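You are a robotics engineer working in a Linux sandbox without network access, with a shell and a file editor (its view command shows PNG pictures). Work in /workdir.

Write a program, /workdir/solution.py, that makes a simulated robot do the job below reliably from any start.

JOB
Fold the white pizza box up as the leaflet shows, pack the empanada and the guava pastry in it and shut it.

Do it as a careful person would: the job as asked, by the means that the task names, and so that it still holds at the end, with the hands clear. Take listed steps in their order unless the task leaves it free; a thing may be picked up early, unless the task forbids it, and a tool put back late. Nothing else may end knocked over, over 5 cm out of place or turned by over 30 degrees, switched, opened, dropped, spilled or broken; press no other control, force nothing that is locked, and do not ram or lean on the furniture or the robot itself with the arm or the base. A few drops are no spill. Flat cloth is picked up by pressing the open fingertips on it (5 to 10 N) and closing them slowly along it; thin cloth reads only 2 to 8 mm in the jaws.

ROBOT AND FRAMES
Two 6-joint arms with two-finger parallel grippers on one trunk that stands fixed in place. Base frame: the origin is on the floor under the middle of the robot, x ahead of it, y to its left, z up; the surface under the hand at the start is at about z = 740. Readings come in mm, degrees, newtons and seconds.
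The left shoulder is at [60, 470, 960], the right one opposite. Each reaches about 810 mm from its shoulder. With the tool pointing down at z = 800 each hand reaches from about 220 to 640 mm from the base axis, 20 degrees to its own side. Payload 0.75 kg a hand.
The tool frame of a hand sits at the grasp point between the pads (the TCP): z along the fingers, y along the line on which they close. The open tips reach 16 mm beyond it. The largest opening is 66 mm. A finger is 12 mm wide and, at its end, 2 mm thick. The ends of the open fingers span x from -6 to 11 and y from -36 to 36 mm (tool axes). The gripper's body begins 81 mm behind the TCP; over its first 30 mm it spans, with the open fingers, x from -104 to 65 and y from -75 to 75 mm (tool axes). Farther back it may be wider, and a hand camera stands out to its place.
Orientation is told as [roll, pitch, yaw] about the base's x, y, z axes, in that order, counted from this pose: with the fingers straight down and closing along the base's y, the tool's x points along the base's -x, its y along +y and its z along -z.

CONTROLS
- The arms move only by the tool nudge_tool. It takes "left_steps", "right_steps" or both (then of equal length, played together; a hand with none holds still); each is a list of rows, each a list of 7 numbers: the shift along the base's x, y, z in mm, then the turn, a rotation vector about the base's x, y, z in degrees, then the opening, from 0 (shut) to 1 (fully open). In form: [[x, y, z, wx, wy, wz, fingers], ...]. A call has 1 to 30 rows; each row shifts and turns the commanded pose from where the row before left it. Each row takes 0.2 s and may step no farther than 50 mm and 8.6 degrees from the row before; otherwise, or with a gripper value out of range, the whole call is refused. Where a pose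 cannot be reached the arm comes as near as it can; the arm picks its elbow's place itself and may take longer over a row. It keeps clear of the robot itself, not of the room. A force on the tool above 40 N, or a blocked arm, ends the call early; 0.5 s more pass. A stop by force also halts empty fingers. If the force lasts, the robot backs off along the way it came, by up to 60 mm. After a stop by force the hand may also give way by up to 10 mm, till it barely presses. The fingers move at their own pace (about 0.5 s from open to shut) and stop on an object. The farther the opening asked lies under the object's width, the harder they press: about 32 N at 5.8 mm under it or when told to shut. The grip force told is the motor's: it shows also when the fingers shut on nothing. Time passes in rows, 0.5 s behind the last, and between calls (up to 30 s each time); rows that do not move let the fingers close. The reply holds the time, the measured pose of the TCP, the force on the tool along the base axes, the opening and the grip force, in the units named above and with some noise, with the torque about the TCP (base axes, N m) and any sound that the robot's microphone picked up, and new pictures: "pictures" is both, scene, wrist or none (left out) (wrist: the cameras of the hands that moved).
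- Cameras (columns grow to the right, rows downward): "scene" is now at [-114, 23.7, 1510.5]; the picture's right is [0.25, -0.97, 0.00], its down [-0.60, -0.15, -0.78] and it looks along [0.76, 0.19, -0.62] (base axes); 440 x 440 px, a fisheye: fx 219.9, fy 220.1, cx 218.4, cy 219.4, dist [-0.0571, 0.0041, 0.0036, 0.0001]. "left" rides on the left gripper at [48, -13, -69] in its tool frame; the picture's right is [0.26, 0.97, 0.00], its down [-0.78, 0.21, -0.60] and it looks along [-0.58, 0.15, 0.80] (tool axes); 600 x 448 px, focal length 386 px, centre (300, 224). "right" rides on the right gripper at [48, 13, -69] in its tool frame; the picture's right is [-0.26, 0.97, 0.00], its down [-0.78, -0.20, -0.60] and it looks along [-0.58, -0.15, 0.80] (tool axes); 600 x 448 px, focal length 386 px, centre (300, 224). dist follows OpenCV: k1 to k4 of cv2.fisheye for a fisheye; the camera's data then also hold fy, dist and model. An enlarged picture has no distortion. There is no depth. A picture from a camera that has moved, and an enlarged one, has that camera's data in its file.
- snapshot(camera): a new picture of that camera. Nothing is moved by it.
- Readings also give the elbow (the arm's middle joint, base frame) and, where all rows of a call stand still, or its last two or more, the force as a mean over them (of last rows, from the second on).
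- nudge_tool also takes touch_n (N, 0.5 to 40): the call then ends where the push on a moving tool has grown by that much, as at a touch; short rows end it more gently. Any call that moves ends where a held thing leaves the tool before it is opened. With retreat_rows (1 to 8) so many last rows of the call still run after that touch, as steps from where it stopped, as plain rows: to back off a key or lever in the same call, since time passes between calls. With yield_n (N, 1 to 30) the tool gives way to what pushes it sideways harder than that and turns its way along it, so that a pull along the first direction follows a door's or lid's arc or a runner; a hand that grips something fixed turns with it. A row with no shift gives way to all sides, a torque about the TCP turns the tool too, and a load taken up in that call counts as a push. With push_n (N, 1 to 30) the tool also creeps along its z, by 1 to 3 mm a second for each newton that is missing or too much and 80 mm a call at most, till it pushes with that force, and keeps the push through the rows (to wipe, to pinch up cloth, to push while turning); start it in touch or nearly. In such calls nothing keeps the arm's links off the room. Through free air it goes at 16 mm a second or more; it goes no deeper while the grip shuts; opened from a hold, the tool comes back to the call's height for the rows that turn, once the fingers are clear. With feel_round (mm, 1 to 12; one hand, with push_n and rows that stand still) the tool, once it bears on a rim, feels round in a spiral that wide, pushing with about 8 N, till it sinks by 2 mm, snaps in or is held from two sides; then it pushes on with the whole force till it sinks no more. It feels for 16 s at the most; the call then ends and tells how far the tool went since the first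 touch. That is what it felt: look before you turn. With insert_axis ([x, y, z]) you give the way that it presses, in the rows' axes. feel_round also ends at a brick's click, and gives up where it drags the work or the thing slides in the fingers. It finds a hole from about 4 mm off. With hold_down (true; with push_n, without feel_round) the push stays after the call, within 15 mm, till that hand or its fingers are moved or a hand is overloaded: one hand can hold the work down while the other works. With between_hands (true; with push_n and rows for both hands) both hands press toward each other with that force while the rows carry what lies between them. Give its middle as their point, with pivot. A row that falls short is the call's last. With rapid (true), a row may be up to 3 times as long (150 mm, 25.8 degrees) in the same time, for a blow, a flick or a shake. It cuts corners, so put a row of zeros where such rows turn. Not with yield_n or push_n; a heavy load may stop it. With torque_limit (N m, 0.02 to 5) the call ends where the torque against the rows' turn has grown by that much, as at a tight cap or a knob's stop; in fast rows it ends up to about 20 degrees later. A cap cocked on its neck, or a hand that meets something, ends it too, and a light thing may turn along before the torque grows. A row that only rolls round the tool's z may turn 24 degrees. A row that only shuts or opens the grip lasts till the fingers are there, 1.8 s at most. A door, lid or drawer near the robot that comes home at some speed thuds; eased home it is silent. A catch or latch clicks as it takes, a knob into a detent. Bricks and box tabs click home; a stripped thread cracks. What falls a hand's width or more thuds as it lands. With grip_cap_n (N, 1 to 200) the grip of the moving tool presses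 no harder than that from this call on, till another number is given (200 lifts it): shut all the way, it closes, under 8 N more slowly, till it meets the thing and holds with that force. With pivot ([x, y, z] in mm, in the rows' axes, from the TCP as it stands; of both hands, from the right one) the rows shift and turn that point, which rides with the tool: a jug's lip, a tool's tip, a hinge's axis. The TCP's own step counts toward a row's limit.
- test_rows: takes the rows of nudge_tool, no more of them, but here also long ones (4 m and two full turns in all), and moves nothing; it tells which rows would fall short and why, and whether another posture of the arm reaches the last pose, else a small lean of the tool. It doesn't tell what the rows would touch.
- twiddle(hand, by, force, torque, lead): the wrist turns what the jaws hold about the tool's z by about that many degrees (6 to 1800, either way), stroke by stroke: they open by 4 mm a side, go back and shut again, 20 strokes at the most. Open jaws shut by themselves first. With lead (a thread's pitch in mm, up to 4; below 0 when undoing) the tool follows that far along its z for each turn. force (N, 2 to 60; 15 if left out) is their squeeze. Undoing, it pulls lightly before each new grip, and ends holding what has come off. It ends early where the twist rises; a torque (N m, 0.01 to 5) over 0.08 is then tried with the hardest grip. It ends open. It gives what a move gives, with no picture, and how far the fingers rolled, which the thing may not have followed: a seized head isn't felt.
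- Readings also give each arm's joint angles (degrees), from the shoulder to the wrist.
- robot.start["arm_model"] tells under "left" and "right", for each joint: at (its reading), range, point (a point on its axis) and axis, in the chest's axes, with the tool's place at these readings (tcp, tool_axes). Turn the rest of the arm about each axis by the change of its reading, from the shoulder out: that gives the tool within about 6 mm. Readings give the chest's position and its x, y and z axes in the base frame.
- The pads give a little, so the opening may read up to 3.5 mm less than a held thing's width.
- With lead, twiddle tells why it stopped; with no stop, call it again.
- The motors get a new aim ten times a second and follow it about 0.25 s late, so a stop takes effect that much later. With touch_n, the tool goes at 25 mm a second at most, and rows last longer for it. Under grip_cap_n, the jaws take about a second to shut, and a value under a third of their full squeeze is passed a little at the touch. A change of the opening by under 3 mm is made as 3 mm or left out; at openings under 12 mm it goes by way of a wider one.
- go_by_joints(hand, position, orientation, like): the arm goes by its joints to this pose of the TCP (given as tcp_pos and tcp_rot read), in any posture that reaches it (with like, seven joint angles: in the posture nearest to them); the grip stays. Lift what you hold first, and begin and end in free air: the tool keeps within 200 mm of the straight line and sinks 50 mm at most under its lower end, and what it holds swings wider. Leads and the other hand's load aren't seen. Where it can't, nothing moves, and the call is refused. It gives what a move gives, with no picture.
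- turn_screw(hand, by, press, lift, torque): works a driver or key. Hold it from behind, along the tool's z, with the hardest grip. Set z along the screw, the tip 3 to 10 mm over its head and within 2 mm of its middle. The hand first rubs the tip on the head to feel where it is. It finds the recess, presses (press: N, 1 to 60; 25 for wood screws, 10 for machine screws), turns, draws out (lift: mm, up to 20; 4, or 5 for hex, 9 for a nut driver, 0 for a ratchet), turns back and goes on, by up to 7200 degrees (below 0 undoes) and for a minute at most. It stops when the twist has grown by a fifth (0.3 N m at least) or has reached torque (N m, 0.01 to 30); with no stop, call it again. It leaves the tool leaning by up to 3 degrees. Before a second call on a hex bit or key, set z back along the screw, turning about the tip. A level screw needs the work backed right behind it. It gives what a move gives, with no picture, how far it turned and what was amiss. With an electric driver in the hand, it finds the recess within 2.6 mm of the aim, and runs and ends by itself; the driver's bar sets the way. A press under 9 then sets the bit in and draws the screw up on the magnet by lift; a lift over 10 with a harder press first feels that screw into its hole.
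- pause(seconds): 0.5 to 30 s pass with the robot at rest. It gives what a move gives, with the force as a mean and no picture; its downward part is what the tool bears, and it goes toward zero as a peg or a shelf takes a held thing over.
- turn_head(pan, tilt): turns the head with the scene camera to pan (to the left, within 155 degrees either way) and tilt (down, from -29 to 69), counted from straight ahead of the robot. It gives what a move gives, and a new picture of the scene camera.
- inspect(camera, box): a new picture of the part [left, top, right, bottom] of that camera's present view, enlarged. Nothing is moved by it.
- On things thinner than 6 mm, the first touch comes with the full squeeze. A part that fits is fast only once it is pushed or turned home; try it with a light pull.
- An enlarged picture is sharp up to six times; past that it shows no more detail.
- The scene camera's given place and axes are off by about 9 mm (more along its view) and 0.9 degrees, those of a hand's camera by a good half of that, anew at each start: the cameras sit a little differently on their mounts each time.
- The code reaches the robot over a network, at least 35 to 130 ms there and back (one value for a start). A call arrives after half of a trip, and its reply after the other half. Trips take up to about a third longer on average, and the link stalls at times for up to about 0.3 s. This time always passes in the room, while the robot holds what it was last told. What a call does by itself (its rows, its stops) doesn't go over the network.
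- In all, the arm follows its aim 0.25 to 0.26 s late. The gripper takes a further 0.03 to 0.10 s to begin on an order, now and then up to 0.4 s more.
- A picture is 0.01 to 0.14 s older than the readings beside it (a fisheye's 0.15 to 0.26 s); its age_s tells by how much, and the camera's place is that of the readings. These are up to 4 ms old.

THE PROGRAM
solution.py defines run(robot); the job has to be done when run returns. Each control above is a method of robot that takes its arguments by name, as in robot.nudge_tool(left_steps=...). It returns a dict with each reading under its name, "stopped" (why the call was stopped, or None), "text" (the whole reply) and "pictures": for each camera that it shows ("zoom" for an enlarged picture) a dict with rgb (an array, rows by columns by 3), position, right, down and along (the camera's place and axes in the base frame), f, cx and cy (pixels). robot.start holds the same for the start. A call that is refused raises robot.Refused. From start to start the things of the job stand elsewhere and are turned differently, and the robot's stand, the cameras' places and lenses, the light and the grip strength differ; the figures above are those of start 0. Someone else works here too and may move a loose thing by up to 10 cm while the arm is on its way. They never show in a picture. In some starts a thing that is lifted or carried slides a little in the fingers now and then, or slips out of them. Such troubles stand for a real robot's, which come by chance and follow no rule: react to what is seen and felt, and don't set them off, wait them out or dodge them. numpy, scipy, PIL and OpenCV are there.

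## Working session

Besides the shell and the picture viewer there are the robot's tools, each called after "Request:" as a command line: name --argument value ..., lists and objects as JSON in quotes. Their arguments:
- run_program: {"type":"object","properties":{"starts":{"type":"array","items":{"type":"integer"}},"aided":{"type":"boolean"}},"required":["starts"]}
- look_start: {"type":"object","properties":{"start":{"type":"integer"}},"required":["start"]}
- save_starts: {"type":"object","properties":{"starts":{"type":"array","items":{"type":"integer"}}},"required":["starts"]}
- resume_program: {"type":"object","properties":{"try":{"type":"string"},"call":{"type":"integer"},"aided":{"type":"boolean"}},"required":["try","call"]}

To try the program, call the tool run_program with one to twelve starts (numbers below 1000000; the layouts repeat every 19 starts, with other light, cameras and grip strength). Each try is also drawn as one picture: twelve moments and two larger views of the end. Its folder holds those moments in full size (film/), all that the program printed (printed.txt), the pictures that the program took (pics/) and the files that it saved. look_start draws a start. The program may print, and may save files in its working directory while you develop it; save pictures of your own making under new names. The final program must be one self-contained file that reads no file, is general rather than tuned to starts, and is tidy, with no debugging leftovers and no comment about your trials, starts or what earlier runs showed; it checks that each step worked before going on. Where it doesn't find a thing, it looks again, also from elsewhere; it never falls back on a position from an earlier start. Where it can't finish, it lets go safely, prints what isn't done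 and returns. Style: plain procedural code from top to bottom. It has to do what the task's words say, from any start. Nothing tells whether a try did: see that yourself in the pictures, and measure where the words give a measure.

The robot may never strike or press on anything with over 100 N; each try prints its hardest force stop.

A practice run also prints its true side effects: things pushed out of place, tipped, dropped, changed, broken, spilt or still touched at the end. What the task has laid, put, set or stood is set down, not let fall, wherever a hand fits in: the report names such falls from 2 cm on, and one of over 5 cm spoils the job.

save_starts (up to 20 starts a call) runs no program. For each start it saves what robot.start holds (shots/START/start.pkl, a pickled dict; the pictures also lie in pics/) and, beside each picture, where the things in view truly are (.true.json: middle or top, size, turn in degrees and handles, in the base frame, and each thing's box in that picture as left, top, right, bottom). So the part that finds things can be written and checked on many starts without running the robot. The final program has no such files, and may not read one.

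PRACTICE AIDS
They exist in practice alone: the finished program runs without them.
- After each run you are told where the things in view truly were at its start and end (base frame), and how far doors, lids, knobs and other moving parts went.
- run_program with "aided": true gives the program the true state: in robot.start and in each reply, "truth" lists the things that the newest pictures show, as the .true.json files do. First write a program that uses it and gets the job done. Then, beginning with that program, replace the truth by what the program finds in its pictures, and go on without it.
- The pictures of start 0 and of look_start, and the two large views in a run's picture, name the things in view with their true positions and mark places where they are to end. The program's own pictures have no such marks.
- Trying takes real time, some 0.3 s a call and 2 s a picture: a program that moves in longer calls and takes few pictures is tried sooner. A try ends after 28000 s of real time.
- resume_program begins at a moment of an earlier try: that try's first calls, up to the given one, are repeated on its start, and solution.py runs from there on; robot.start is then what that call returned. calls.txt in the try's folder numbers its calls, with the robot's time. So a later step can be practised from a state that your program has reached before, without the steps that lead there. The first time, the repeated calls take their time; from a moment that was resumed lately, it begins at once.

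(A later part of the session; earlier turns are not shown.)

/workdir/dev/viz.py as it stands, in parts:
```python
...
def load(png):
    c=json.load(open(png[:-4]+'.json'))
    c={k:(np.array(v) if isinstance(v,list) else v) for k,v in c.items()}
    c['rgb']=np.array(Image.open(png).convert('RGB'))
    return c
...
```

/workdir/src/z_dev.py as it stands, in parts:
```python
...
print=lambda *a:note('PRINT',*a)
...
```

Request:
run_program --starts '[9,4,7,14]' --aided true

```text
start 9: the program ran to its end; ended at 220 s after 108 calls; force stops 1, the hardest at 40 N; side effects: none; picture: runs/068_start9/film.png
truly, at the start (base frame, mm): white pizza box middle [366.0, 150.0, 741.0], turned -13.0 degrees; empanada middle [306.0, -184.0, 755.0], turned -84.0 degrees; white pizza box inside top [367.0, 152.0, 743.0], turned -13.0 degrees; guava pastry middle [406.0, -183.0, 755.0], turned -94.0 degrees; small baking sheet middle [356.0, -184.0, 744.0], turned -90.0 degrees; white pizza box inner wall middle [330.0, -11.0, 741.0], turned to 0.0 degrees (shut 90.0, open 0.0); white pizza box wall top middle [336.0, 16.0, 741.0], turned to -0.0 degrees (shut 90.0, open 0.0); white pizza box front wall middle [342.0, 42.0, 741.0], turned to -0.0 degrees (shut 90.0, open 0.0); white pizza box right front ear middle [444.0, 17.0, 741.0], turned to -0.0 degrees (shut 90.0, open 0.0); white pizza box left side middle [263.0, 174.0, 741.0], turned to 0.0 degrees (shut 90.0, open 0.0); white pizza box left front ear middle [239.0, 64.0, 741.0], turned to -0.0 degrees (shut 90.0, open 0.0); white pizza box back wall middle [391.0, 258.0, 741.0], turned to -0.0 degrees (shut 90.0, open 0.0); white pizza box right side middle [469.0, 127.0, 741.0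], turned to 0.0 degrees (shut 90.0, open 0.0); white pizza box left back ear middle [288.0, 281.0, 741.0], turned to 0.0 degrees (shut 90.0, open 0.0); white pizza box right back ear middle [494.0, 235.0, 741.0], turned to 0.0 degrees (shut 90.0, open 0.0); white pizza box lid middle [414.0, 361.0, 741.0], turned to 0.0 degrees (shut 90.0, open 0.0)
truly, at the end (base frame, mm): white pizza box middle [376.0, 234.0, 742.0], turned 16.0 degrees; empanada middle [306.0, -184.0, 755.0], turned -84.0 degrees; white pizza box inside top [376.0, 235.0, 743.0], turned 16.0 degrees; guava pastry middle [406.0, -183.0, 755.0], turned -94.0 degrees; small baking sheet middle [356.0, -184.0, 744.0], turned -90.0 degrees; white pizza box right back ear middle [428.0, 363.0, 765.0], turned to -0.3 degrees (shut 90.0, open 0.0); white pizza box back wall middle [346.0, 340.0, 742.0], turned to -0.0 degrees (shut 90.0, open 0.0); white pizza box left back ear middle [261.0, 315.0, 765.0], turned to -11.3 degrees (shut 90.0, open 0.0); white pizza box lid middle [317.0, 442.0, 741.0], turned to 0.0 degrees (shut 90.0, open 0.0); white pizza box right lid wing middle [408.0, 471.0, 742.0], turned to 0.7 degrees (shut 90.0, open 0.0); white pizza box right side middle [458.0, 257.0, 765.0], turned to 80.7 degrees (shut 90.0, open 0.0); white pizza box left lid wing middle [224.0, 418.0, 742.0], turned to 0.7 degrees (shut 90.0, open 0.0); white pizza box left side middle [297.0, 211.0, 766.0], turned to 86.4 degrees (shut 90.0, open 0.0); white pizza box lid flap middle [289.0, 539.0, 742.0], turned to 0.8 degrees (shut 90.0, open 0.0); white pizza box right front ear middle [463.0, 155.0, 769.0], turned to 56.6 degrees (shut 90.0, open 0.0); white pizza box left front ear middle [343.0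, 114.0, 767.0], turned to 39.1 degrees (shut 90.0, open 0.0)
truly, parts that move: white pizza box inner wall turns from 90 (shut) to 0 (open) degrees: 0 at the start, 0 to 0 on the way, -0 at the end; white pizza box wall top turns from 90 (shut) to 0 (open) degrees: -0 at the start, -0 to 1.7 on the way, 0.9 at the end; white pizza box front wall turns from 90 (shut) to 0 (open) degrees: -0 at the start, -1.8 to 0.8 on the way, 0.2 at the end; white pizza box right front ear turns from 90 (shut) to 0 (open) degrees: -0 at the start, -11.6 to 111.6 on the way, 56.6 at the end; white pizza box left side turns from 90 (shut) to 0 (open) degrees: 0 at the start, 0 to 146 on the way, 86.4 at the end; white pizza box left front ear turns from 90 (shut) to 0 (open) degrees: -0 at the start, -27.3 to 78.2 on the way, 39.1 at the end; white pizza box back wall turns from 90 (shut) to 0 (open) degrees: -0 at the start, -0.1 to 0.6 on the way, -0 at the end; white pizza box right side turns from 90 (shut) to 0 (open) degrees: 0 at the start, 0 to 140.1 on the way, 80.7 at the end

start 4: the program ran to its end; ended at 245 s after 127 calls; force stops 1, the hardest at 40 N; side effects: none; picture: runs/068_start4/film.png
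truly, at the start (base frame, mm): white pizza box middle [292.0, 44.0, 741.0], turned 35.0 degrees; empanada middle [334.0, -317.0, 755.0], turned -65.0 degrees; white pizza box inside top [291.0, 45.0, 743.0], turned 35.0 degrees; guava pastry middle [428.0, -285.0, 755.0], turned -75.0 degrees; white pizza box front wall middle [356.0, -47.0, 741.0], turned to -0.0 degrees (shut 90.0, open 0.0); white pizza box wall top middle [371.0, -69.0, 741.0], turned to -0.0 degrees (shut 90.0, open 0.0); white pizza box right front ear middle [443.0, 13.0, 741.0], turned to -0.0 degrees (shut 90.0, open 0.0); white pizza box inner wall middle [387.0, -91.0, 741.0], turned to -0.0 degrees (shut 90.0, open 0.0); white pizza box right side middle [379.0, 105.0, 741.0], turned to -0.0 degrees (shut 90.0, open 0.0); white pizza box left front ear middle [270.0, -109.0, 741.0], turned to -0.0 degrees (shut 90.0, open 0.0); white pizza box left side middle [206.0, -17.0, 741.0], turned to 0.0 degrees (shut 90.0, open 0.0); white pizza box back wall middle [228.0, 135.0, 741.0], turned to -0.0 degrees (shut 90.0, open 0.0); pizza box leaflet middle [629.0, 5.0, 873.0], turned -92.0 degrees; white pizza box right back ear middle [315.0, 195.0, 741.0], turned to 0.0 degrees (shut 90.0, open 0.0); small baking sheet middle [381.0, -301.0, 744.0], turned -71.0 degrees; white pizza box lid middle [168.0, 221.0, 741.0], turned to -0.0 degrees (shut 90.0, open 0.0)
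truly, at the end (base frame, mm): white pizza box middle [358.0, 203.0, 741.0], turned 3.0 degrees; empanada middle [334.0, -317.0, 755.0], turned -65.0 degrees; white pizza box inside top [358.0, 204.0, 743.0], turned 3.0 degrees; guava pastry middle [428.0, -285.0, 755.0], turned -75.0 degrees; small baking sheet middle [381.0, -301.0, 744.0], turned -71.0 degrees; white pizza box lid middle [345.0, 418.0, 742.0], turned to -0.0 degrees (shut 90.0, open 0.0); white pizza box right back ear middle [437.0, 318.0, 765.0], turned to -3.0 degrees (shut 90.0, open 0.0); white pizza box left back ear middle [262.0, 307.0, 765.0], turned to -11.2 degrees (shut 90.0, open 0.0); white pizza box back wall middle [351.0, 313.0, 742.0], turned to 0.0 degrees (shut 90.0, open 0.0); white pizza box left lid wing middle [249.0, 416.0, 742.0], turned to 0.8 degrees (shut 90.0, open 0.0); white pizza box right lid wing middle [440.0, 427.0, 742.0], turned to 1.1 degrees (shut 90.0, open 0.0); white pizza box lid flap middle [339.0, 519.0, 742.0], turned to 0.0 degrees (shut 90.0, open 0.0); white pizza box left side middle [274.0, 197.0, 766.0], turned to 84.0 degrees (shut 90.0, open 0.0); white pizza box right side middle [443.0, 208.0, 765.0], turned to 81.9 degrees (shut 90.0, open 0.0); sauce lid middle [430.0, 602.0, 754.0], turned -90.0 degrees; drying board middle [435.0, 640.0, 751.0], turned -90.0 degrees
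truly, parts that move: white pizza box front wall turns from 90 (shut) to 0 (open) degrees: -0 at the start, -0 to 0.2 on the way, 0.2 at the end; white pizza box wall top turns from 90 (shut) to 0 (open) degrees: -0 at the start, -0 to 0.6 on the way, 0.6 at the end; white pizza box right front ear turns from 90 (shut) to 0 (open) degrees: -0 at the start, -16.5 to 110.5 on the way, 56.1 at the end; white pizza box inner wall turns from 90 (shut) to 0 (open) degrees: -0 at the start, -0 to -0 on the way, -0 at the end; white pizza box right side turns from 90 (shut) to 0 (open) degrees: -0 at the start, -0 to 142.1 on the way, 81.9 at the end; white pizza box left front ear turns from 90 (shut) to 0 (open) degrees: -0 at the start, -27.3 to 117.5 on the way, 60.2 at the end; white pizza box left side turns from 90 (shut) to 0 (open) degrees: 0 at the start, 0 to 145.9 on the way, 84 at the end; white pizza box back wall turns from 90 (shut) to 0 (open) degrees: -0 at the start, -0.1 to 0.3 on the way, 0 at the end

start 7: the program ran to its end; ended at 318 s after 165 calls; force stops 2, the hardest at 40 N; side effects: none; picture: runs/068_start7/film.png
truly, at the start (base frame, mm): white pizza box middle [339.0, 181.0, 741.0], turned -19.0 degrees; empanada middle [492.0, -68.0, 755.0], turned 139.0 degrees; white pizza box inside top [339.0, 183.0, 743.0], turned -19.0 degrees; guava pastry middle [418.0, -136.0, 755.0], turned 129.0 degrees; white pizza box right back ear middle [474.0, 251.0, 741.0], turned to 0.0 degrees (shut 90.0, open 0.0); white pizza box back wall middle [375.0, 286.0, 741.0], turned to -0.0 degrees (shut 90.0, open 0.0); white pizza box right lid wing middle [501.0, 357.0, 741.0], turned to 0.0 degrees (shut 90.0, open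 0.0); white pizza box lid middle [409.0, 386.0, 741.0], turned to 0.0 degrees (shut 90.0, open 0.0); white pizza box right side middle [439.0, 147.0, 741.0], turned to 0.0 degrees (shut 90.0, open 0.0); pizza box leaflet middle [710.0, 271.0, 873.0], turned -90.0 degrees; white pizza box left back ear middle [275.0, 320.0, 741.0], turned to 0.0 degrees (shut 90.0, open 0.0); white pizza box left lid wing middle [320.0, 420.0, 741.0], turned to 0.0 degrees (shut 90.0, open 0.0); white pizza box lid flap middle [442.0, 481.0, 741.0], turned to 0.0 degrees (shut 90.0, open 0.0); white pizza box left side middle [239.0, 216.0, 741.0], turned to 0.0 degrees (shut 90.0, open 0.0); white pizza box right front ear middle [402.0, 41.0, 741.0], turned to -0.0 degrees (shut 90.0, open 0.0); white pizza box front wall middle [303.0, 77.0, 741.0], turned to -0.0 degrees (shut 90.0, open 0.0)
truly, at the end (base frame, mm): white pizza box middle [388.0, 250.0, 741.0], turned 4.0 degrees; empanada middle [492.0, -68.0, 755.0], turned 139.0 degrees; white pizza box inside top [387.0, 251.0, 743.0], turned 4.0 degrees; guava pastry middle [418.0, -136.0, 755.0], turned 129.0 degrees; white pizza box left back ear middle [292.0, 353.0, 765.0], turned to -11.1 degrees (shut 90.0, open 0.0); white pizza box right back ear middle [466.0, 366.0, 765.0], turned to -0.4 degrees (shut 90.0, open 0.0); white pizza box back wall middle [380.0, 360.0, 741.0], turned to -0.0 degrees (shut 90.0, open 0.0); white pizza box lid middle [373.0, 465.0, 741.0], turned to 0.0 degrees (shut 90.0, open 0.0); white pizza box left side middle [305.0, 244.0, 766.0], turned to 86.3 degrees (shut 90.0, open 0.0); white pizza box left lid wing middle [277.0, 462.0, 742.0], turned to 0.7 degrees (shut 90.0, open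 0.0); white pizza box right side middle [473.0, 256.0, 765.0], turned to 79.8 degrees (shut 90.0, open 0.0); white pizza box right lid wing middle [468.0, 475.0, 742.0], turned to 0.7 degrees (shut 90.0, open 0.0); white pizza box lid flap middle [366.0, 566.0, 742.0], turned to 0.7 degrees (shut 90.0, open 0.0); small baking sheet middle [455.0, -102.0, 744.0], turned 133.0 degrees; white pizza box left front ear middle [331.0, 140.0, 767.0], turned to 39.9 degrees (shut 90.0, open 0.0); white pizza box right front ear middle [455.0, 156.0, 770.0], turned to 59.3 degrees (shut 90.0, open 0.0)
truly, parts that move: white pizza box right back ear turns from 90 (shut) to 0 (open) degrees: 0 at the start, -10.2 to 0.2 on the way, -0.4 at the end; white pizza box back wall turns from 90 (shut) to 0 (open) degrees: -0 at the start, -0.1 to 0.3 on the way, -0 at the end; white pizza box right lid wing turns from 90 (shut) to 0 (open) degrees: 0 at the start, 0 to 0.7 on the way, 0.7 at the end; white pizza box lid turns from 90 (shut) to 0 (open) degrees: 0 at the start, -0.2 to 0.1 on the way, 0 at the end; white pizza box right side turns from 90 (shut) to 0 (open) degrees: 0 at the start, 0 to 139.4 on the way, 79.8 at the end; white pizza box left back ear turns from 90 (shut) to 0 (open) degrees: 0 at the start, -26.7 to 0.3 on the way, -11.1 at the end; white pizza box left lid wing turns from 90 (shut) to 0 (open) degrees: 0 at the start, 0 to 0.8 on the way, 0.7 at the end; white pizza box lid flap turns from 90 (shut) to 0 (open) degrees: 0 at the start, 0 to 0.8 on the way, 0.7 at the end

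start 14: the program ran to its end; ended at 152 s after 82 calls; force stops 0; side effects: none; picture: runs/068_start14/film.png
truly, at the start (base frame, mm): white pizza box middle [499.0, 170.0, 741.0], turned -13.0 degrees; empanada middle [415.0, -122.0, 755.0], turned -108.0 degrees; white pizza box inside top [500.0, 172.0, 743.0], turned -13.0 degrees; guava pastry middle [506.0, -162.0, 755.0], turned -118.0 degrees; white pizza box left side middle [397.0, 194.0, 741.0], turned to 0.0 degrees (shut 90.0, open 0.0); white pizza box left back ear middle [422.0, 301.0, 741.0], turned to 0.0 degrees (shut 90.0, open 0.0); white pizza box left front ear middle [371.0, 85.0, 741.0], turned to -0.0 degrees (shut 90.0, open 0.0); white pizza box back wall middle [525.0, 278.0, 741.0], turned to -0.0 degrees (shut 90.0, open 0.0); white pizza box front wall middle [474.0, 62.0, 741.0], turned to -0.0 degrees (shut 90.0, open 0.0); white pizza box wall top middle [468.0, 35.0, 741.0], turned to -0.0 degrees (shut 90.0, open 0.0); white pizza box left lid wing middle [457.0, 405.0, 741.0], turned to 0.0 degrees (shut 90.0, open 0.0); white pizza box inner wall middle [461.0, 9.0, 741.0], turned to 0.0 degrees (shut 90.0, open 0.0); white pizza box right side middle [602.0, 146.0, 741.0], turned to 0.0 degrees (shut 90.0, open 0.0); small baking sheet middle [460.0, -142.0, 744.0], turned -114.0 degrees; white pizza box lid middle [549.0, 380.0, 741.0], turned to 0.0 degrees (shut 90.0, open 0.0); white pizza box right back ear middle [627.0, 253.0, 741.0], turned to 0.0 degrees (shut 90.0, open 0.0)
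truly, at the end (base frame, mm): white pizza box middle [431.0, 165.0, 741.0], turned -1.0 degrees; empanada middle [413.0, -140.0, 755.0], turned -102.0 degrees; white pizza box inside top [431.0, 166.0, 743.0], turned -1.0 degrees; guava pastry middle [508.0, -172.0, 755.0], turned -112.0 degrees; white pizza box lid flap middle [436.0, 482.0, 742.0], turned to 0.0 degrees (shut 90.0, open 0.0); white pizza box left lid wing middle [339.0, 385.0, 742.0], turned to 0.7 degrees (shut 90.0, open 0.0); small baking sheet middle [460.0, -157.0, 744.0], turned -108.0 degrees; white pizza box lid middle [434.0, 381.0, 742.0], turned to -0.0 degrees (shut 90.0, open 0.0); white pizza box left back ear middle [327.0, 276.0, 742.0], turned to 0.3 degrees (shut 90.0, open 0.0); white pizza box right lid wing middle [530.0, 382.0, 742.0], turned to 0.9 degrees (shut 90.0, open 0.0); white pizza box back wall middle [433.0, 275.0, 742.0], turned to 0.0 degrees (shut 90.0, open 0.0); white pizza box right back ear middle [518.0, 273.0, 765.0], turned to -0.2 degrees (shut 90.0, open 0.0); carrier lid middle [405.0, 810.0, 748.0], turned -90.0 degrees; white pizza box inner wall middle [429.0, -1.0, 742.0], turned to 0.1 degrees (shut 90.0, open 0.0); white pizza box left side middle [325.0, 166.0, 742.0], turned to 0.3 degrees (shut 90.0, open 0.0); white pizza box wall top middle [429.0, 26.0, 742.0], turned to 0.1 degrees (shut 90.0, open 0.0)
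truly, parts that move: white pizza box left side turns from 90 (shut) to 0 (open) degrees: 0 at the start, -2.3 to 0.3 on the way, 0.3 at the end; white pizza box left back ear turns from 90 (shut) to 0 (open) degrees: 0 at the start, 0 to 0.3 on the way, 0.3 at the end; white pizza box left front ear turns from 90 (shut) to 0 (open) degrees: -0 at the start, -0 to 0.6 on the way, 0.4 at the end; white pizza box back wall turns from 90 (shut) to 0 (open) degrees: -0 at the start, -0.1 to 0.2 on the way, 0 at the end; white pizza box front wall turns from 90 (shut) to 0 (open) degrees: -0 at the start, -0 to 0.3 on the way, 0.1 at the end; white pizza box wall top turns from 90 (shut) to 0 (open) degrees: -0 at the start, -0 to 0.1 on the way, 0.1 at the end; white pizza box left lid wing turns from 90 (shut) to 0 (open) degrees: 0 at the start, 0 to 0.7 on the way, 0.7 at the end; white pizza box inner wall turns from 90 (shut) to 0 (open) degrees: 0 at the start, 0 to 0.1 on the way, 0.1 at the end
```

```bash
cd /workdir; cat > dev/l.sh <<'E'
#!/bin/bash
# l.sh run [first stage] [last stage]
r=$(ls -d /workdir/runs/${1}* | tail -1); echo $r; a=${2:-0}; b=$((${3:-98}+1))
awk -v a=$a -v b=$b '/^== [0-9]/{on=($2>=a&&$2<b)} /^== END/{on=1} on' $r/log.txt | sed -z 's/\n     >/ >/g' | sed 's/ cpu .*[0-9]:[0-9][0-9]//; s/(the readings are from.*//; s/,741,/,/; s/,742,/,/; s/,0)/)/g' | awk '!(/let_go:/ && !/>/)' | cut -c1-${W:-170}; tail -5 $r/printed.txt
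E
dev/l.sh 068_start9 | grep -v "calibrate:"
```

```text
/workdir/runs/068_start9
== 0 get the blank ready call 0 t 0.00 > box=(366,150,-13) emp=(306,-184,755,-84) pas=(406,-183,755,-94)
6 slide:6 l -2,147,2 e -2,2,-1 F -1,0,14 w0/26
6 slide:6 r -1,-54,5 e -1,1,2 F -1,-0,14 w0/24
7 drag:9 l -1,148,2 e 1,1,0 F 10,-4,0 w0/26
7 drag:9 r 2,-54,5 e 3,0,0 F -2,-12,13 w0/24 > box=(336,174,-5)
8 drag:11 l -3,148,2 e 0,1,0 F 9,-4,2 w0/26
8 drag:11 r -4,-54,6 e 0,1,1 F 10,8,-1 w0/24 > box=(333,174,-5)
9 drag:12 l -2,148,2 e 0,1,0 F -7,3,3 w0/26
9 drag:12 r -4,-53,5 e -3,1,0 F -9,-12,15 w0/23
10 slide:8 l 4,326,183 e 1,-0,2 F -0,-1,-6 w0/26
10 slide:8 r -6,-540,156 e 0,0,2 F 8,3,-2 w0/24
13 slide:6 l -1,146,2 e -1,1,-1 F -3,1,14 w0/26
13 slide:6 r -0,-54,5 e -0,1,2 F -1,-4,15 w0/23
14 drag:9 l 1,146,3 e 2,0,1 F 10,-4,2 w0/25
14 drag:9 r -2,-53,5 e -1,1,-0 F -9,-12,13 w0/24 > box=(333,176,-4)
15 drag:11 l -1,146,3 e 2,0,1 F 11,-6,3 w0/26
15 drag:11 r -1,-53,5 e -2,2,-0 F -4,-1,8 w0/23
16 drag:12 l -1,146,2 e -0,0,0 F -8,3,14 w0/26
16 drag:12 r -1,-53,5 e -1,1,-0 F 1,-1,9 w0/23
17 slide:8 l 4,326,183 e 1,-0,1 F 0,1,-7 w0/26
17 slide:8 r -6,-539,155 e 1,1,1 F 8,3,-1 w0/24
left 1.00 1.00 356
right 0.86 1.00 427
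left 1.00 0.99 245
right 1.00 1.00 294
left 1.00 0.97 378
right 1.00 1.00 380
rms 0.52 [327.3 177.4  -3.3] [-10.7   1.6   4.3  -0.1  -0.1   0.4] (([ 0.6, -0.3,  0.7, -1. ,  0.4,  2.2]), ([ 0.5, -1.1,  6.1, -0.4, -0.4,  0. ])) (([ 0.8,  0.4, -0.3, -
moved 1.76
bias [-5.4  2.2  0.2]
== 1 fold the far side wall call 28 t 49.20
29 slide:6 l -1,147,3 e -1,2,-0 F -5,4,14 w0/26
29 slide:6 r -1,-56,2 e -1,-1,-1 F -3,-4,13 w0/26
30 drag:9 l 0,148,3 e 1,2,-0 F -5,9,13 w0/26
30 drag:9 r -2,-56,2 e -1,-0,0 F 3,11,-0 w0/26 > box=(336,170,-2)
31 drag:11 l -0,147,3 e 2,2,0 F -3,10,11 w0/26
31 drag:11 r 3,-58,2 e 2,-3,0 F -8,-10,8 w0/26
32 drag:12 l -0,147,3 e 1,0,-0 F -5,2,10 w0/25
32 drag:12 r 3,-58,2 e 4,-2,0 F 6,5,-1 w0/26
33 slide:8 l 4,326,183 e 1,0,1 F -0,0,-7 w0/26
33 slide:8 r -7,-538,156 e -1,2,2 F 8,3,-1 w0/26
35 pin:4 r 3,-50,2 e -2,-2,-1 F -5,-10,28 w0/25
37 scoop:3 l 138,8,18 e -0,0,-2 F 3,-2,3 w66/0
38 scoop:4 l 137,10,-0 e -1,2,-1 F -4,3,13 w65/0
39 scoop:5 l 129,7,0 e -0,-1,-0 F 15,-4,0 w66/0
39 scoop:5 r 2,-51,2 e -2,-2,-1 F -11,-9,31 w0/26
40 scoop:7 l 122,11,20 e 4,3,-1 F 22,-5,-5 w66/0 > RS=24 box=(334,171,0)
41 scoop:8 l 136,10,0 e -1,2,-0 F -12,8,11 w65/0 > RS=6
42 scoop:9 l 128,8,1 e 1,0,0 F 14,-6,1 w66/0
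43 fold_wall:8 l 112,7,30 e 1,-1,-0 F 20,-8,-5 w66/0 > RS=45
44 fold_wall:13 l 54,8,24 e 3,-0,3 F 12,-3,8 w33/0
44 fold_wall:13 r 1,-49,1 e -3,-0,-2 F -5,-5,30 w0/25 > RS=138 RBE=-7 RFE=-7 > RS=140 RBE=-12 RFE=-12
46 fold_wall:15 l 112,9,67 e 0,1,-3 F -2,0,-7 w33/0 > RS=83 RBE=-0 RFE=-0
47 fold_wall:16 l -25,270,175 e 1,-1,-1 F 9,-1,-1 w33/0
== 2 fold the near side wall call 48 t 96.30
49 slide:6 l -0,146,3 e -0,1,0 F -5,3,14 w0/25
49 slide:6 r -1,-56,2 e -1,-1,-1 F -2,-2,12 w0/26 > box=(332,165,0)
50 drag:9 l -0,147,3 e -0,1,-0 F -12,5,13 w0/26
50 drag:9 r -3,-56,1 e -2,-0,-0 F -12,-10,12 w0/26 > box=(402,166,0)
51 drag:11 l 1,147,3 e 0,2,-0 F -10,7,13 w0/26
51 drag:11 r -1,-55,1 e -2,0,-1 F -13,-13,14 w0/26 > box=(404,166,0)
52 drag:12 l 1,147,3 e 1,1,-0 F 7,-5,6 w0/25
52 drag:12 r -1,-56,1 e 0,0,-0 F 11,14,-1 w0/26
53 slide:8 l -69,326,183 e 1,-0,1 F 9,-0,-1 w0/26
53 slide:8 r -81,-539,156 e -1,1,2 F 8,4,-2 w0/26
55 pin:4 r 2,-49,1 e -3,-1,-2 F -9,-11,27 w0/25
57 scoop:3 l -136,9,20 e 2,1,-0 F 1,-2,4 w66/0
58 scoop:4 l -137,9,0 e 1,1,-0 F 1,-0,13 w66/0
59 scoop:5 l -130,9,0 e -1,1,-0 F -16,9,9 w66/0
59 scoop:5 r 3,-48,1 e -3,-0,-2 F 8,-0,30 w0/26
60 scoop:7 l -123,12,16 e -4,4,-5 F -17,3,-8 w66/0 > LS=20 box=(407,166,-1)
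61 scoop:8 l -135,7,1 e 3,-1,0 F -1,-0,11 w66/0 > LS=4
62 scoop:9 l -130,6,1 e -2,-2,0 F -13,5,12 w66/0
63 fold_wall:8 l -113,7,31 e -0,-1,1 F -10,2,-5 w66/0 > LS=45
64 fold_wall:13 l -54,6,22 e 1,-2,1 F -13,9,16 w34/1
64 fold_wall:13 r 5,-49,1 e -0,-1,-2 F -6,-5,26 w0/26 > LS=143 LBE=-17 LFE=-17 > LS=146 LBE=-27 LFE=-27
66 fold_wall:15 l -110,7,71 e 2,-1,1 F 0,-0,-7 w33/0 > LS=86 LBE=-11 LFE=-11
67 fold_wall:16 l -25,274,178 e 1,-1,2 F 1,-1,-7 w33/0
== 3 fold the far front ear call 68 t 144.20
69 fold_front_e:4 r -67,-540,157 e -1,0,3 F 8,3,-2 w0/26 > box=(402,159,-2)
71 slide:6 l -1,148,3 e -1,3,-0 F -3,1,18 w0/25
71 slide:6 r -2,-57,1 e -2,-2,-2 F -1,-2,12 w0/26
72 drag:9 l 2,149,3 e 3,1,1 F 11,-4,1 w0/26
72 drag:9 r -2,-57,2 e 0,-1,1 F 9,8,-1 w0/26 > box=(361,168,-3)
73 drag:11 l -1,149,3 e 3,2,0 F 9,-1,2 w0/26
73 drag:11 r -7,-55,2 e -5,1,1 F -5,-10,4 w0/25 > box=(358,168,-2)
74 drag:12 l -1,149,3 e -0,1,0 F -12,5,17 w0/26
74 drag:12 r -3,-57,2 e -2,0,1 F -1,-2,1 w0/26
75 slide:8 l -10,326,182 e 1,-0,1 F -0,1,-6 w0/26
75 slide:8 r -21,-539,157 e 0,1,3 F 8,3,-1 w0/26
77 pin:4 l 58,42,3 e -0,2,-0 F 2,1,26 w0/26
79 fold_front_e:7 r 118,-113,40 e -3,-3,-5 F -11,-13,2 w0/26
80 fold_front_e:8 r 49,-84,43 e 0,-2,-2 F -3,-8,2 w0/26 > RFE=112
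81 fold_front_e:9 r 68,-115,96 e -1,-0,1 F -1,-1,-6 w0/26 > RS=81 RFE=57
82 fold_front_e:10 r -3,-541,182 e 0,1,3 F 8,3,-2 w0/26
== 4 fold the near front ear call 83 t 175.20
84 pin:4 l -59,41,3 e -1,1,0 F -3,5,25 w0/26 > box=(356,169,-2)
86 fold_front_e:7 r -123,-113,43 e -1,-3,-2 F -2,-5,3 w0/26
   text: stopped in row 12 (right hand): the force on the tool passed its limit at 40 N 
87 fold_front_e:8 r -40,-94,44 e 0,0,0 F 4,8,1 w0/26 > LS=95 LFE=36 FW=-2 WT=2 box=(376,195,13)
HITCH fold the near front ear fold_front_e:8 stopped in row 12 (right hand): the force on the tool passed its limit at 40 N 
88 let_go:6 l -46,45,5 e 1,-2,1 F 1,-1,7 w12/0 > LS=93 LFE=25 FW=0 box=(377,200,14)
89 let_go:7 l -51,61,61 e -1,-0,-1 F 6,-6,-6 w12/0 > LFE=19 box=(377,202,14)
92 let_go:6 r -41,-96,42 e -1,-2,-2 F -7,-12,2 w12/0 > LS=89 LFE=16 box=(380,206,15)
93 let_go:7 r -36,-112,97 e -0,-1,-2 F 7,13,-3 w12/0 > LS=86
RETRY fold the near front ear
97 pin:4 l -59,42,3 e -1,2,0 F 2,5,20 w0/26
99 fold_front_e:7 r -124,-112,41 e -3,-2,-4 F -6,-7,4 w0/26
   text: right hand out of reach, approached as far as the arm can: row 9 (row 9: joint 2 at its end (1 is at the shoulder); short by 6.0 mm and 0.0 degrees)
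100 fold_front_e:8 r -54,-102,42 e 0,0,0 F -15,-15,3 w0/26 > LS=91 LFE=78
HITCH fold the near front ear fold_front_e:8 a pose was out of reach
101 let_go:6 l -59,39,5 e 0,-3,2 F -1,2,28 w11/0 > LFE=75 box=(380,208,15)
102 let_go:7 l -69,65,47 e -7,10,-14 F 3,-6,-6 w12/0 > LS=89 LFE=58 box=(376,223,16)
105 let_go:6 r -55,-100,40 e -0,0,-2 F -3,-2,4 w12/0 > LS=88 LFE=54 box=(376,233,16)
106 let_go:7 r -53,-122,87 e -3,-2,-12 F 17,16,-4 w12/0 > LFE=39
FAILED fold the near front ear
```

```bash
cd /workdir; dev/l.sh 068_start4 4 6 | head -30;  dev/l.sh 068_start7 4 4 | head -8; ls dev; grep -n -A14 "def .*front_ear" dev/*.py | cut -c1-220 | head -60
```

```text
/workdir/runs/068_start4
== 4 fold the near front ear call 86 t 175.40
87 pin:4 l -60,41,1 e -2,1,-2 F -0,1,18 w0/20 > box=(347,172,-2)
89 fold_front_e:7 r -124,-114,41 e -3,-4,-4 F -3,-9,3 w0/20
   text: stopped in row 12 (right hand): the force on the tool passed its limit at 40 N 
90 fold_front_e:8 r -50,-91,44 e 0,0,0 F 5,9,1 w0/21 > LS=92 LFE=86 box=(354,182,3)
HITCH fold the near front ear fold_front_e:8 stopped in row 12 (right hand): the force on the tool passed its limit at 40 N 
91 let_go:6 l -54,41,3 e 0,-2,2 F -0,0,10 w11/0 > LFE=78 box=(355,185,3)
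92 let_go:7 l -58,57,57 e -1,1,-3 F 5,-5,-5 w12/0 > LFE=61 box=(357,194,4)
93 let_go:8 l -15,210,257 e -1,0,-1 F -6,-0,-4 w12/0 > LS=90 LFE=59
95 let_go:6 r -50,-92,43 e -1,-0,-0 F -4,-9,1 w12/0 > LFE=57 box=(359,202,3)
96 let_go:7 r -44,-110,96 e 1,-1,-4 F 7,15,-4 w12/0 > LS=86 LFE=44
RETRY fold the near front ear
100 pin:4 l -60,42,1 e -2,2,-1 F -1,3,18 w0/20
102 fold_front_e:7 r -124,-114,40 e -2,-4,-5 F -6,-11,4 w0/20
103 fold_front_e:8 r -48,-82,43 e 1,-0,-2 F -11,-19,3 w0/21 > LS=90 LFE=118
104 fold_front_e:9 r -68,-114,93 e 0,1,-2 F 6,7,-4 w0/20 > LS=84 LFE=60
105 fold_front_e:10 r -69,-568,179 e 1,-0,0 F 9,3,-2 w0/20
== 5 fold the near back ear call 106 t 212.20
107 fold_back_ea:3 l -4,178,185 e -1,-2,2 F 1,-0,-5 w0/21
   text: right hand out of reach, approached as far as the arm can: row 16 (row 16: joint 2 at its end (1 is at the shoulder); short by 24.0 mm and 1.0 degrees)
108 pin:4 r -1,-32,72 e 0,0,0 F -5,-7,2 w0/20
HITCH fold the near back ear pin:4 a pose was out of reach
RETRY fold the near back ear
118 fold_back_ea:3 l 2,184,200 e 1,-0,2 F 1,-1,4 w12/0
   text: right hand out of reach, approached as far as the arm can: row 16 (row 16: joint 2 at its end (1 is at the shoulder); short by 24.0 mm and 0.0 degrees)
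119 pin:4 r -1,-31,73 e 0,0,0 F -4,-5,2 w0/21
HITCH fold the near back ear pin:4 a pose was out of reach
FAILED fold the near back ear
/workdir/runs/068_start7
== 4 fold the near front ear call 140 t 273.50
141 pin:4 l -58,40,3 e 0,0,0 F 0,4,24 w0/21 > box=(360,197,-12)
143 fold_front_e:7 r -121,-112,44 e 1,-2,-1 F -0,-5,3 w0/21
   text: stopped in row 11 (right hand): the force on the tool passed its limit at 40 N 
144 fold_front_e:8 r -59,-92,39 e 0,0,0 F 4,19,-2 w0/21 > LS=98 LFE=16 box=(377,215,0)
HITCH fold the near front ear fold_front_e:8 stopped in row 11 (right hand): the force on the tool passed its limit at 40 N 
145 let_go:6 l -49,44,5 e 0,-3,1 F -1,-1,9 w11/0 > LFE=7 box=(378,218,0)
a1.py
a10.py
a11.py
a12.py
a13.py
a2.py
a3.py
a4.py
a5.py
a6.py
a7.py
a8.py
a9.py
cal.py
core.py
dry.py
e1.py
e2.py
e3.py
e4.py
e5.py
e6.py
e7.py
e8.py
fit12.pkl
fold.py
kin.py
l.sh
lib0.py
lid.py
lid_old.py
m.py
mk.sh
model.py
see.py
viz.py
```

```bash
cd /workdir; dev/l.sh 068_start14 | grep -v "calibrate:\|slide:8\|drag:1"; dev/l.sh 068_start7 0 3 | grep "HITCH\|text\|==\|bias\|drag:11 r"
```

```text
/workdir/runs/068_start14
== 0 get the blank ready call 0 t 0.00 > box=(499,170,-13) emp=(415,-122,755,-108) pas=(506,-162,755,-118)
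8 slide:6 l -46,88,4 e -1,3,1 F -4,2,19 w0/20
8 slide:6 r -32,-73,-7 e -2,-3,-9 F 2,2,11 w0/22
9 drag:9 l -47,88,4 e -1,1,-1 F 8,-5,0 w0/20
9 drag:9 r -30,-72,-3 e 2,1,4 F 9,8,1 w0/22 > LS=-2 box=(370,183,-5)
15 slide:6 l -2,147,4 e -2,2,1 F -7,4,20 w0/20
15 slide:6 r -4,-58,-5 e -4,-3,-8 F 0,-1,8 w0/22
16 drag:9 l -2,148,5 e -0,1,0 F 9,-5,-1 w0/20
16 drag:9 r -7,-58,-4 e -3,0,1 F 9,10,-0 w0/21 > box=(355,177,-3)
left 0.89 0.98 295
right 1.00 0.96 424
left 1.00 0.99 216
right 1.00 1.00 289
left 1.00 0.97 359
right 1.00 0.94 362
rms 0.49 [357.3 177.5  -2.3] [-0.3  0.7  6.3 -0.  -1.   0.3] (([-1.5, -0.7,  1. ,  4.1, -1.8,  1.8]), ([-3.5, -6. , -9.5, -0. , -0.1, -0.1])) (([-0.8, -0.3,  0.2,  4. , -
moved 1.57
bias [2.3 1.1 0.3]
== 1 fold the far side wall call 30 t 49.70
31 slide:6 l -1,147,3 e -1,2,-0 F -1,1,19 w0/22
31 slide:6 r -0,-56,3 e -0,-1,0 F 3,2,13 w0/21
32 drag:9 l 1,147,3 e 1,1,0 F 11,-4,2 w0/22
32 drag:9 r 1,-56,3 e 1,0,0 F 10,10,1 w0/21 > box=(333,171,-1)
37 pin:4 r 4,-50,3 e -1,-2,1 F -8,-14,31 w0/21
39 scoop:3 l 137,9,21 e -1,1,1 F 3,-2,3 w66/0
40 scoop:4 l 137,8,-0 e -1,0,-1 F -2,1,8 w66/0
41 scoop:5 l 130,9,-0 e 1,1,-1 F 22,-8,-4 w66/1
41 scoop:5 r 4,-50,3 e -1,-1,0 F -12,-11,33 w0/21
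42 scoop:7 l 121,16,18 e 3,8,-3 F 23,-1,-5 w66/0 > RS=22 box=(326,171,2)
43 scoop:8 l 135,10,1 e -3,2,0 F -12,9,11 w65/0 > RS=5
44 scoop:9 l 126,8,1 e -1,0,0 F 14,-6,-1 w66/1
45 fold_wall:8 l 111,8,31 e 1,-0,1 F 19,-8,-2 w66/1 > RS=46
46 fold_wall:13 l 52,7,26 e 1,-1,5 F 6,-0,9 w33/0
46 fold_wall:13 r 2,-49,3 e -2,0,0 F 2,2,30 w0/21 > RS=138 RBE=-8 RFE=-8 > RS=140 RBE=-12 RFE=-12
48 fold_wall:15 l 111,9,69 e -1,1,-1 F -3,1,-5 w33/0 > RS=83 RBE=-0 RFE=-0
49 fold_wall:16 l -24,270,177 e 0,-2,1 F 9,-1,-3 w33/0
== 2 fold the near side wall call 50 t 96.00
51 slide:6 l -1,146,3 e -1,1,0 F -2,4,13 w0/21
51 slide:6 r 0,-71,3 e 0,-1,0 F -0,-2,13 w0/21 > box=(323,165,2)
52 drag:9 l -5,147,3 e -4,2,-0 F -14,6,14 w0/22
52 drag:9 r 1,-72,3 e 1,-1,0 F -13,-11,13 w0/22 > box=(425,166,1)
   text: right hand out of reach, approached as far as the arm can: row 18 (row 18: joint 2 at its end (1 is at the shoulder); short by 24.0 mm and 2.0 degrees)
57 pin:4 r 4,-50,3 e 0,0,0 F 6,4,12 w0/20 > box=(427,166,0)
HITCH fold the near side wall pin:4 a pose was out of reach
   text: right hand out of reach, approached as far as the arm can: row 1 (row 1: joint 2 at its end (1 is at the shoulder); short by 5.0 mm and 1.0 degrees)
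62 let_go:6 r 4,-48,8 e 0,0,0 F 9,12,14 w10/0 > box=(427,164,0)
PRINT while letting go: a pose was out of reach
64 let_go:7 r -6,-96,11 e -10,-14,-43 F 11,12,-8 w22/0 > box=(422,137,-2) emp=(413,-140,755,-102) pas=(508,-172,755,-112)
RETRY fold the near side wall
68 slide:6 l -1,146,3 e -1,1,-0 F 1,-0,16 w0/22
68 slide:6 r 1,-70,3 e 1,-0,0 F 2,1,16 w0/22
69 drag:9 l 0,146,3 e 1,0,0 F 8,-8,3 w0/22
69 drag:9 r 2,-72,4 e 1,-2,0 F -10,-15,12 w0/22 > box=(434,167,-1)
   text: right hand out of reach, approached as far as the arm can: row 17 (row 17: joint 2 at its end (1 is at the shoulder); short by 6.0 mm and 0.0 degrees)
74 pin:4 r 6,-48,14 e 0,0,0 F -4,-4,4 w0/22
HITCH fold the near side wall pin:4 a pose was out of reach
80 let_go:7 r 1,-85,47 e -4,-3,-14 F 12,14,-5 w12/0 > box=(431,165,-1)
FAILED fold the near side wall
== 0 get the blank ready call 0 t 0.00 > box=(339,181,-19) emp=(492,-68,755,139) pas=(418,-136,755,129)
8 drag:11 r -0,-56,-1 e -1,2,-0 F 2,8,5 w0/21
15 drag:11 r -1,-56,-0 e -4,2,0 F -8,-7,11 w0/21
22 drag:11 r -4,-54,-0 e -6,4,1 F -2,12,3 w0/21
29 drag:11 r -0,-59,-0 e -1,-0,0 F -2,1,1 w0/21
36 drag:11 r 4,-57,-0 e 0,1,0 F 1,14,-2 w0/21
HITCH get the blank ready slide:8 the blank does not slide to its place
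56 drag:11 r -3,-55,-0 e -8,3,0 F -11,-10,14 w0/21 > box=(336,184,-12)
bias [-5.2  4.8  0.6]
== 1 fold the far side wall call 69 t 116.30
72 drag:11 r 0,-56,1 e 1,1,0 F 3,3,6 w0/21
   text: stopped in row 20 (right hand): the force on the tool passed its limit at 40 N 
HITCH fold the far side wall pin:4 stopped in row 20 (right hand): the force on the tool passed its limit at 40 N 
88 drag:11 r 1,-55,1 e 1,1,0 F 1,-2,8 w0/21
== 2 fold the near side wall call 105 t 192.80
108 drag:11 r -2,-56,1 e -3,0,0 F -13,-19,16 w0/21 > box=(404,192,-9)
== 3 fold the far front ear call 125 t 241.50
130 drag:11 r -2,-57,1 e -1,-1,0 F 8,9,0 w0/21
```

```bash
cd /workdir; python3 -c "
import pickle
s=pickle.load(open('shots/9/start.pkl','rb'))
m=s['arm_model']['right']
for j in (m['joints'] if 'joints' in m else m): print(j['range'] if isinstance(j,dict) else j)"; grep -h "out of reach" runs/068_start14/log.txt | head -2; grep -n -B1 -A12 "def ear\|def front_ear\|def sweep" dev/fold.py | cut -c1-200 | head -50; dev/l.sh 068_start7 0 1 | grep -v "calibrate:\|slide:8" | sed -n '1,8p;62,80p'
```

```text
at
range
point
axis
slides
tcp
tool_axes
   text: right hand out of reach, approached as far as the arm can: row 18 (row 18: joint 2 at its end (1 is at the shoulder); short by 24.0 mm and 2.0 degrees)
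HITCH fold the near side wall pin:4 a pose was out of reach
/workdir/runs/068_start7
== 0 get the blank ready call 0 t 0.00 > box=(339,181,-19) emp=(492,-68,755,139) pas=(418,-136,755,129)
6 slide:6 l -3,146,1 e -3,1,-2 F -4,1,10 w0/20
6 slide:6 r 0,-57,-0 e 0,-2,-3 F -2,-4,13 w0/22
7 drag:9 l -1,146,1 e 2,0,1 F 10,-3,3 w0/19
7 drag:9 r -0,-56,-1 e -0,1,-0 F 1,2,12 w0/21
8 drag:11 l -3,147,2 e 2,1,1 F 11,-2,2 w0/19
8 drag:11 r -0,-56,-1 e -1,2,-0 F 2,8,5 w0/21
70 slide:6 l -4,148,3 e -4,3,-0 F -9,5,17 w0/19
70 slide:6 r -0,-56,1 e -0,-1,-2 F -2,-5,13 w0/21
71 drag:9 l -4,148,3 e -1,1,1 F 8,-5,2 w0/20
71 drag:9 r 0,-56,1 e 1,0,-0 F -6,-16,14 w0/21 > box=(339,194,-11)
72 drag:11 l -4,149,3 e -1,1,0 F -1,-3,5 w0/19
72 drag:11 r 0,-56,1 e 1,1,0 F 3,3,6 w0/21
73 drag:12 l -4,149,3 e -1,1,1 F 4,-2,2 w0/19
73 drag:12 r 0,-56,1 e 0,1,0 F 5,9,5 w0/21
   text: stopped in row 20 (right hand): the force on the tool passed its limit at 40 N 
76 pin:4 r 6,-50,1 e 0,0,0 F -2,-3,2 w0/21
HITCH fold the far side wall pin:4 stopped in row 20 (right hand): the force on the tool passed its limit at 40 N 
81 let_go:6 r 6,-48,5 e -0,2,4 F 4,12,4 w11/0 > box=(338,191,-11)
82 let_go:7 r 5,-84,45 e -1,-1,-3 F 5,14,-7 w12/0 > box=(336,186,-11)
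RETRY fold the far side wall
86 slide:6 l -3,146,3 e -3,1,-0 F -7,0,15 w0/21
86 slide:6 r 0,-57,1 e 0,-2,-2 F 1,-0,11 w0/21
87 drag:9 l -3,148,3 e -0,2,1 F 8,-6,0 w0/21
87 drag:9 r 1,-57,1 e 1,0,0 F -5,-16,14 w0/21 > box=(339,195,-11)
88 drag:11 l -3,148,3 e -1,4,1 F -4,3,1 w0/22
```

```bash
cd /workdir; python3 -c "
import pickle
s=pickle.load(open('shots/9/start.pkl','rb'))
print(s['arm_model']['right']['range'],s['arm_model']['left']['range'])"; grep -n "ear" dev/fold.py dev/a[0-9]*.py | grep def | head; grep -i "reach" runs/068_start14/calls.txt | head -3; python3 - <<'E'
import pickle,glob,cv2,numpy as np
f=sorted(glob.glob('/workdir/runs/068_start7/zoom_*.pkl'))
for x in f[:8]:
    p=pickle.load(open(x,'rb')); print(x[-12:],p['tag'],p['box'],p['true'].get('box'),p['things'].get('white pizza box',{}).get('centre'))
p=pickle.load(open(f[5],'rb')); open('/workdir/pics/m.png','wb').write(p['png'].tobytes())
E
```

```text
[[-175.0, 175.0], [-104.0, 70.0], [0.0, 0.0], [2.0, 178.0], [-175.0, 175.0], [-105.0, 126.0], [-175.0, 175.0]] [[-175.0, 175.0], [-104.0, 70.0], [0.0, 0.0], [2.0, 178.0], [-175.0, 175.0], [-105.0, 126.0], [-175.0, 175.0]]
dev/fold.py:10:def blade(bearing,roll,along):
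dev/fold.py:62:def fold_ear(h,s):
dev/fold.py:93:    def clasp(wall,curl,clear=0,push=(8,-7)):
zoom_004.pkl find_blank:4 None (339, 181, 741, -19, 0) [339.0, 181.0, 741.0]
zoom_005.pkl survey_food:4 [341. 198. -18.] (339, 181, 741, -19, 0) [339.0, 181.0, 741.0]
zoom_012.pkl find_blank:4 [333. 200. -10.] (337, 181, 741, -18, 0) [337.0, 181.0, 741.0]
zoom_019.pkl find_blank:4 [333. 200. -10.] (336, 181, 741, -17, 0) [336.0, 181.0, 741.0]
zoom_026.pkl find_blank:4 [333. 200. -10.] (337, 184, 741, -16, 0) [337.0, 184.0, 741.0]
zoom_033.pkl find_blank:4 [333. 200. -10.] (335, 183, 742, -14, 0) [335.0, 183.0, 742.0]
zoom_040.pkl find_blank:4 [333. 200. -10.] (335, 183, 741, -13, 0) [335.0, 183.0, 741.0]
zoom_052.pkl find_blank:4 [332. 201. -15.] (335, 183, 741, -13, 0) [335.0, 183.0, 741.0]
```

View /workdir/pics/m.png

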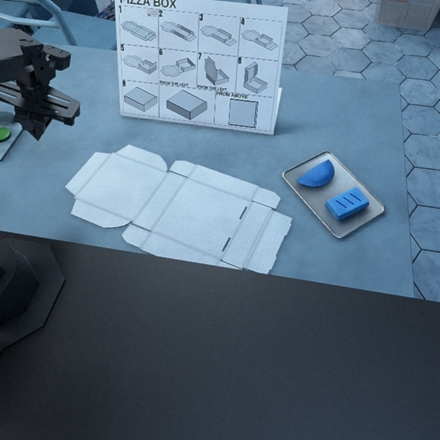

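```bash
cd /workdir; sed -n 55,75p dev/fold.py | cut -c1-230; cat runs/068_start7/calls.txt | sed -n '144,146p' | cut -c1-200; ls runs/068_start7/film | head -20
```

```text
    def grip(z,g): return place(81.5+.05*z,z,lean=3,g=g,side=0)
    go('pinch',left=[grip(21,.8),grip(21,0)],right=[raised('right',20),at((5,-130,70),tilted(0,42))],rest=2)
    start=S.box.copy(); move=np.array(target)-start; way=[grip(22,0)]
    for f in np.linspace(0,1,2+int(abs(move[2])/12))[1:]:
        set_box(start+f*move); way.append(grip(22,0))
    go('carry',left=way+[grip(21,0)],step=15,turn=4)
    go('let',left=[grip(21,.6)]*2+[grip(70,.6)])
def fold_ear(h,s):
    e=-SIDE[h]; o='left' if h=='right' else 'right'
    R=tilted(15 if s>0 else -5,22 if h=='right' else -20)
    def arc(a,z=45,r=35):
        t=np.radians(a); return at((s*(84-r*np.sin(t)),e*(83.5+r*np.cos(t)),z),R,depth=25)
    back=(56 if s>0 else -60)+(2.4 if o=='left' else 8)
    go('ear',step=35,turn=8,**{h:[raised(h,70),arc(-55,95,46),arc(-55,45,46)],o:hold(o,back,40 if o=='left' else -17,12 if o=='left' else 16)})
    go('ear',step=14,rest=4,**{h:[arc(a) for a in(-25,0,20,50,75)+((93,) if h=='right' else (95,112))]})
    go('off',step=25,**{h:[arc(65),arc(30),arc(25,95)]})
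def ray(a): return np.array([-np.cos(np.radians(a)),np.sin(np.radians(a))])
def on_inner(wall,curl,along,out=1.5):
    a=wall+curl
    return [-86.3,1.45]+48.2*ray(wall)+6.5*ray(wall+curl/2)+along*ray(a)+out*ray(a-90)
def raise_front():
144 283.2 s nudge_tool
145 284.4 s nudge_tool
146 285.9 s nudge_tool
00_0s.png
01_19s.png
02_37s.png
03_57s.png
04_72s.png
05_91s.png
06_102s.png
07_123s.png
08_161s.png
09_211s.png
10_265s.png
11_318s.png
```

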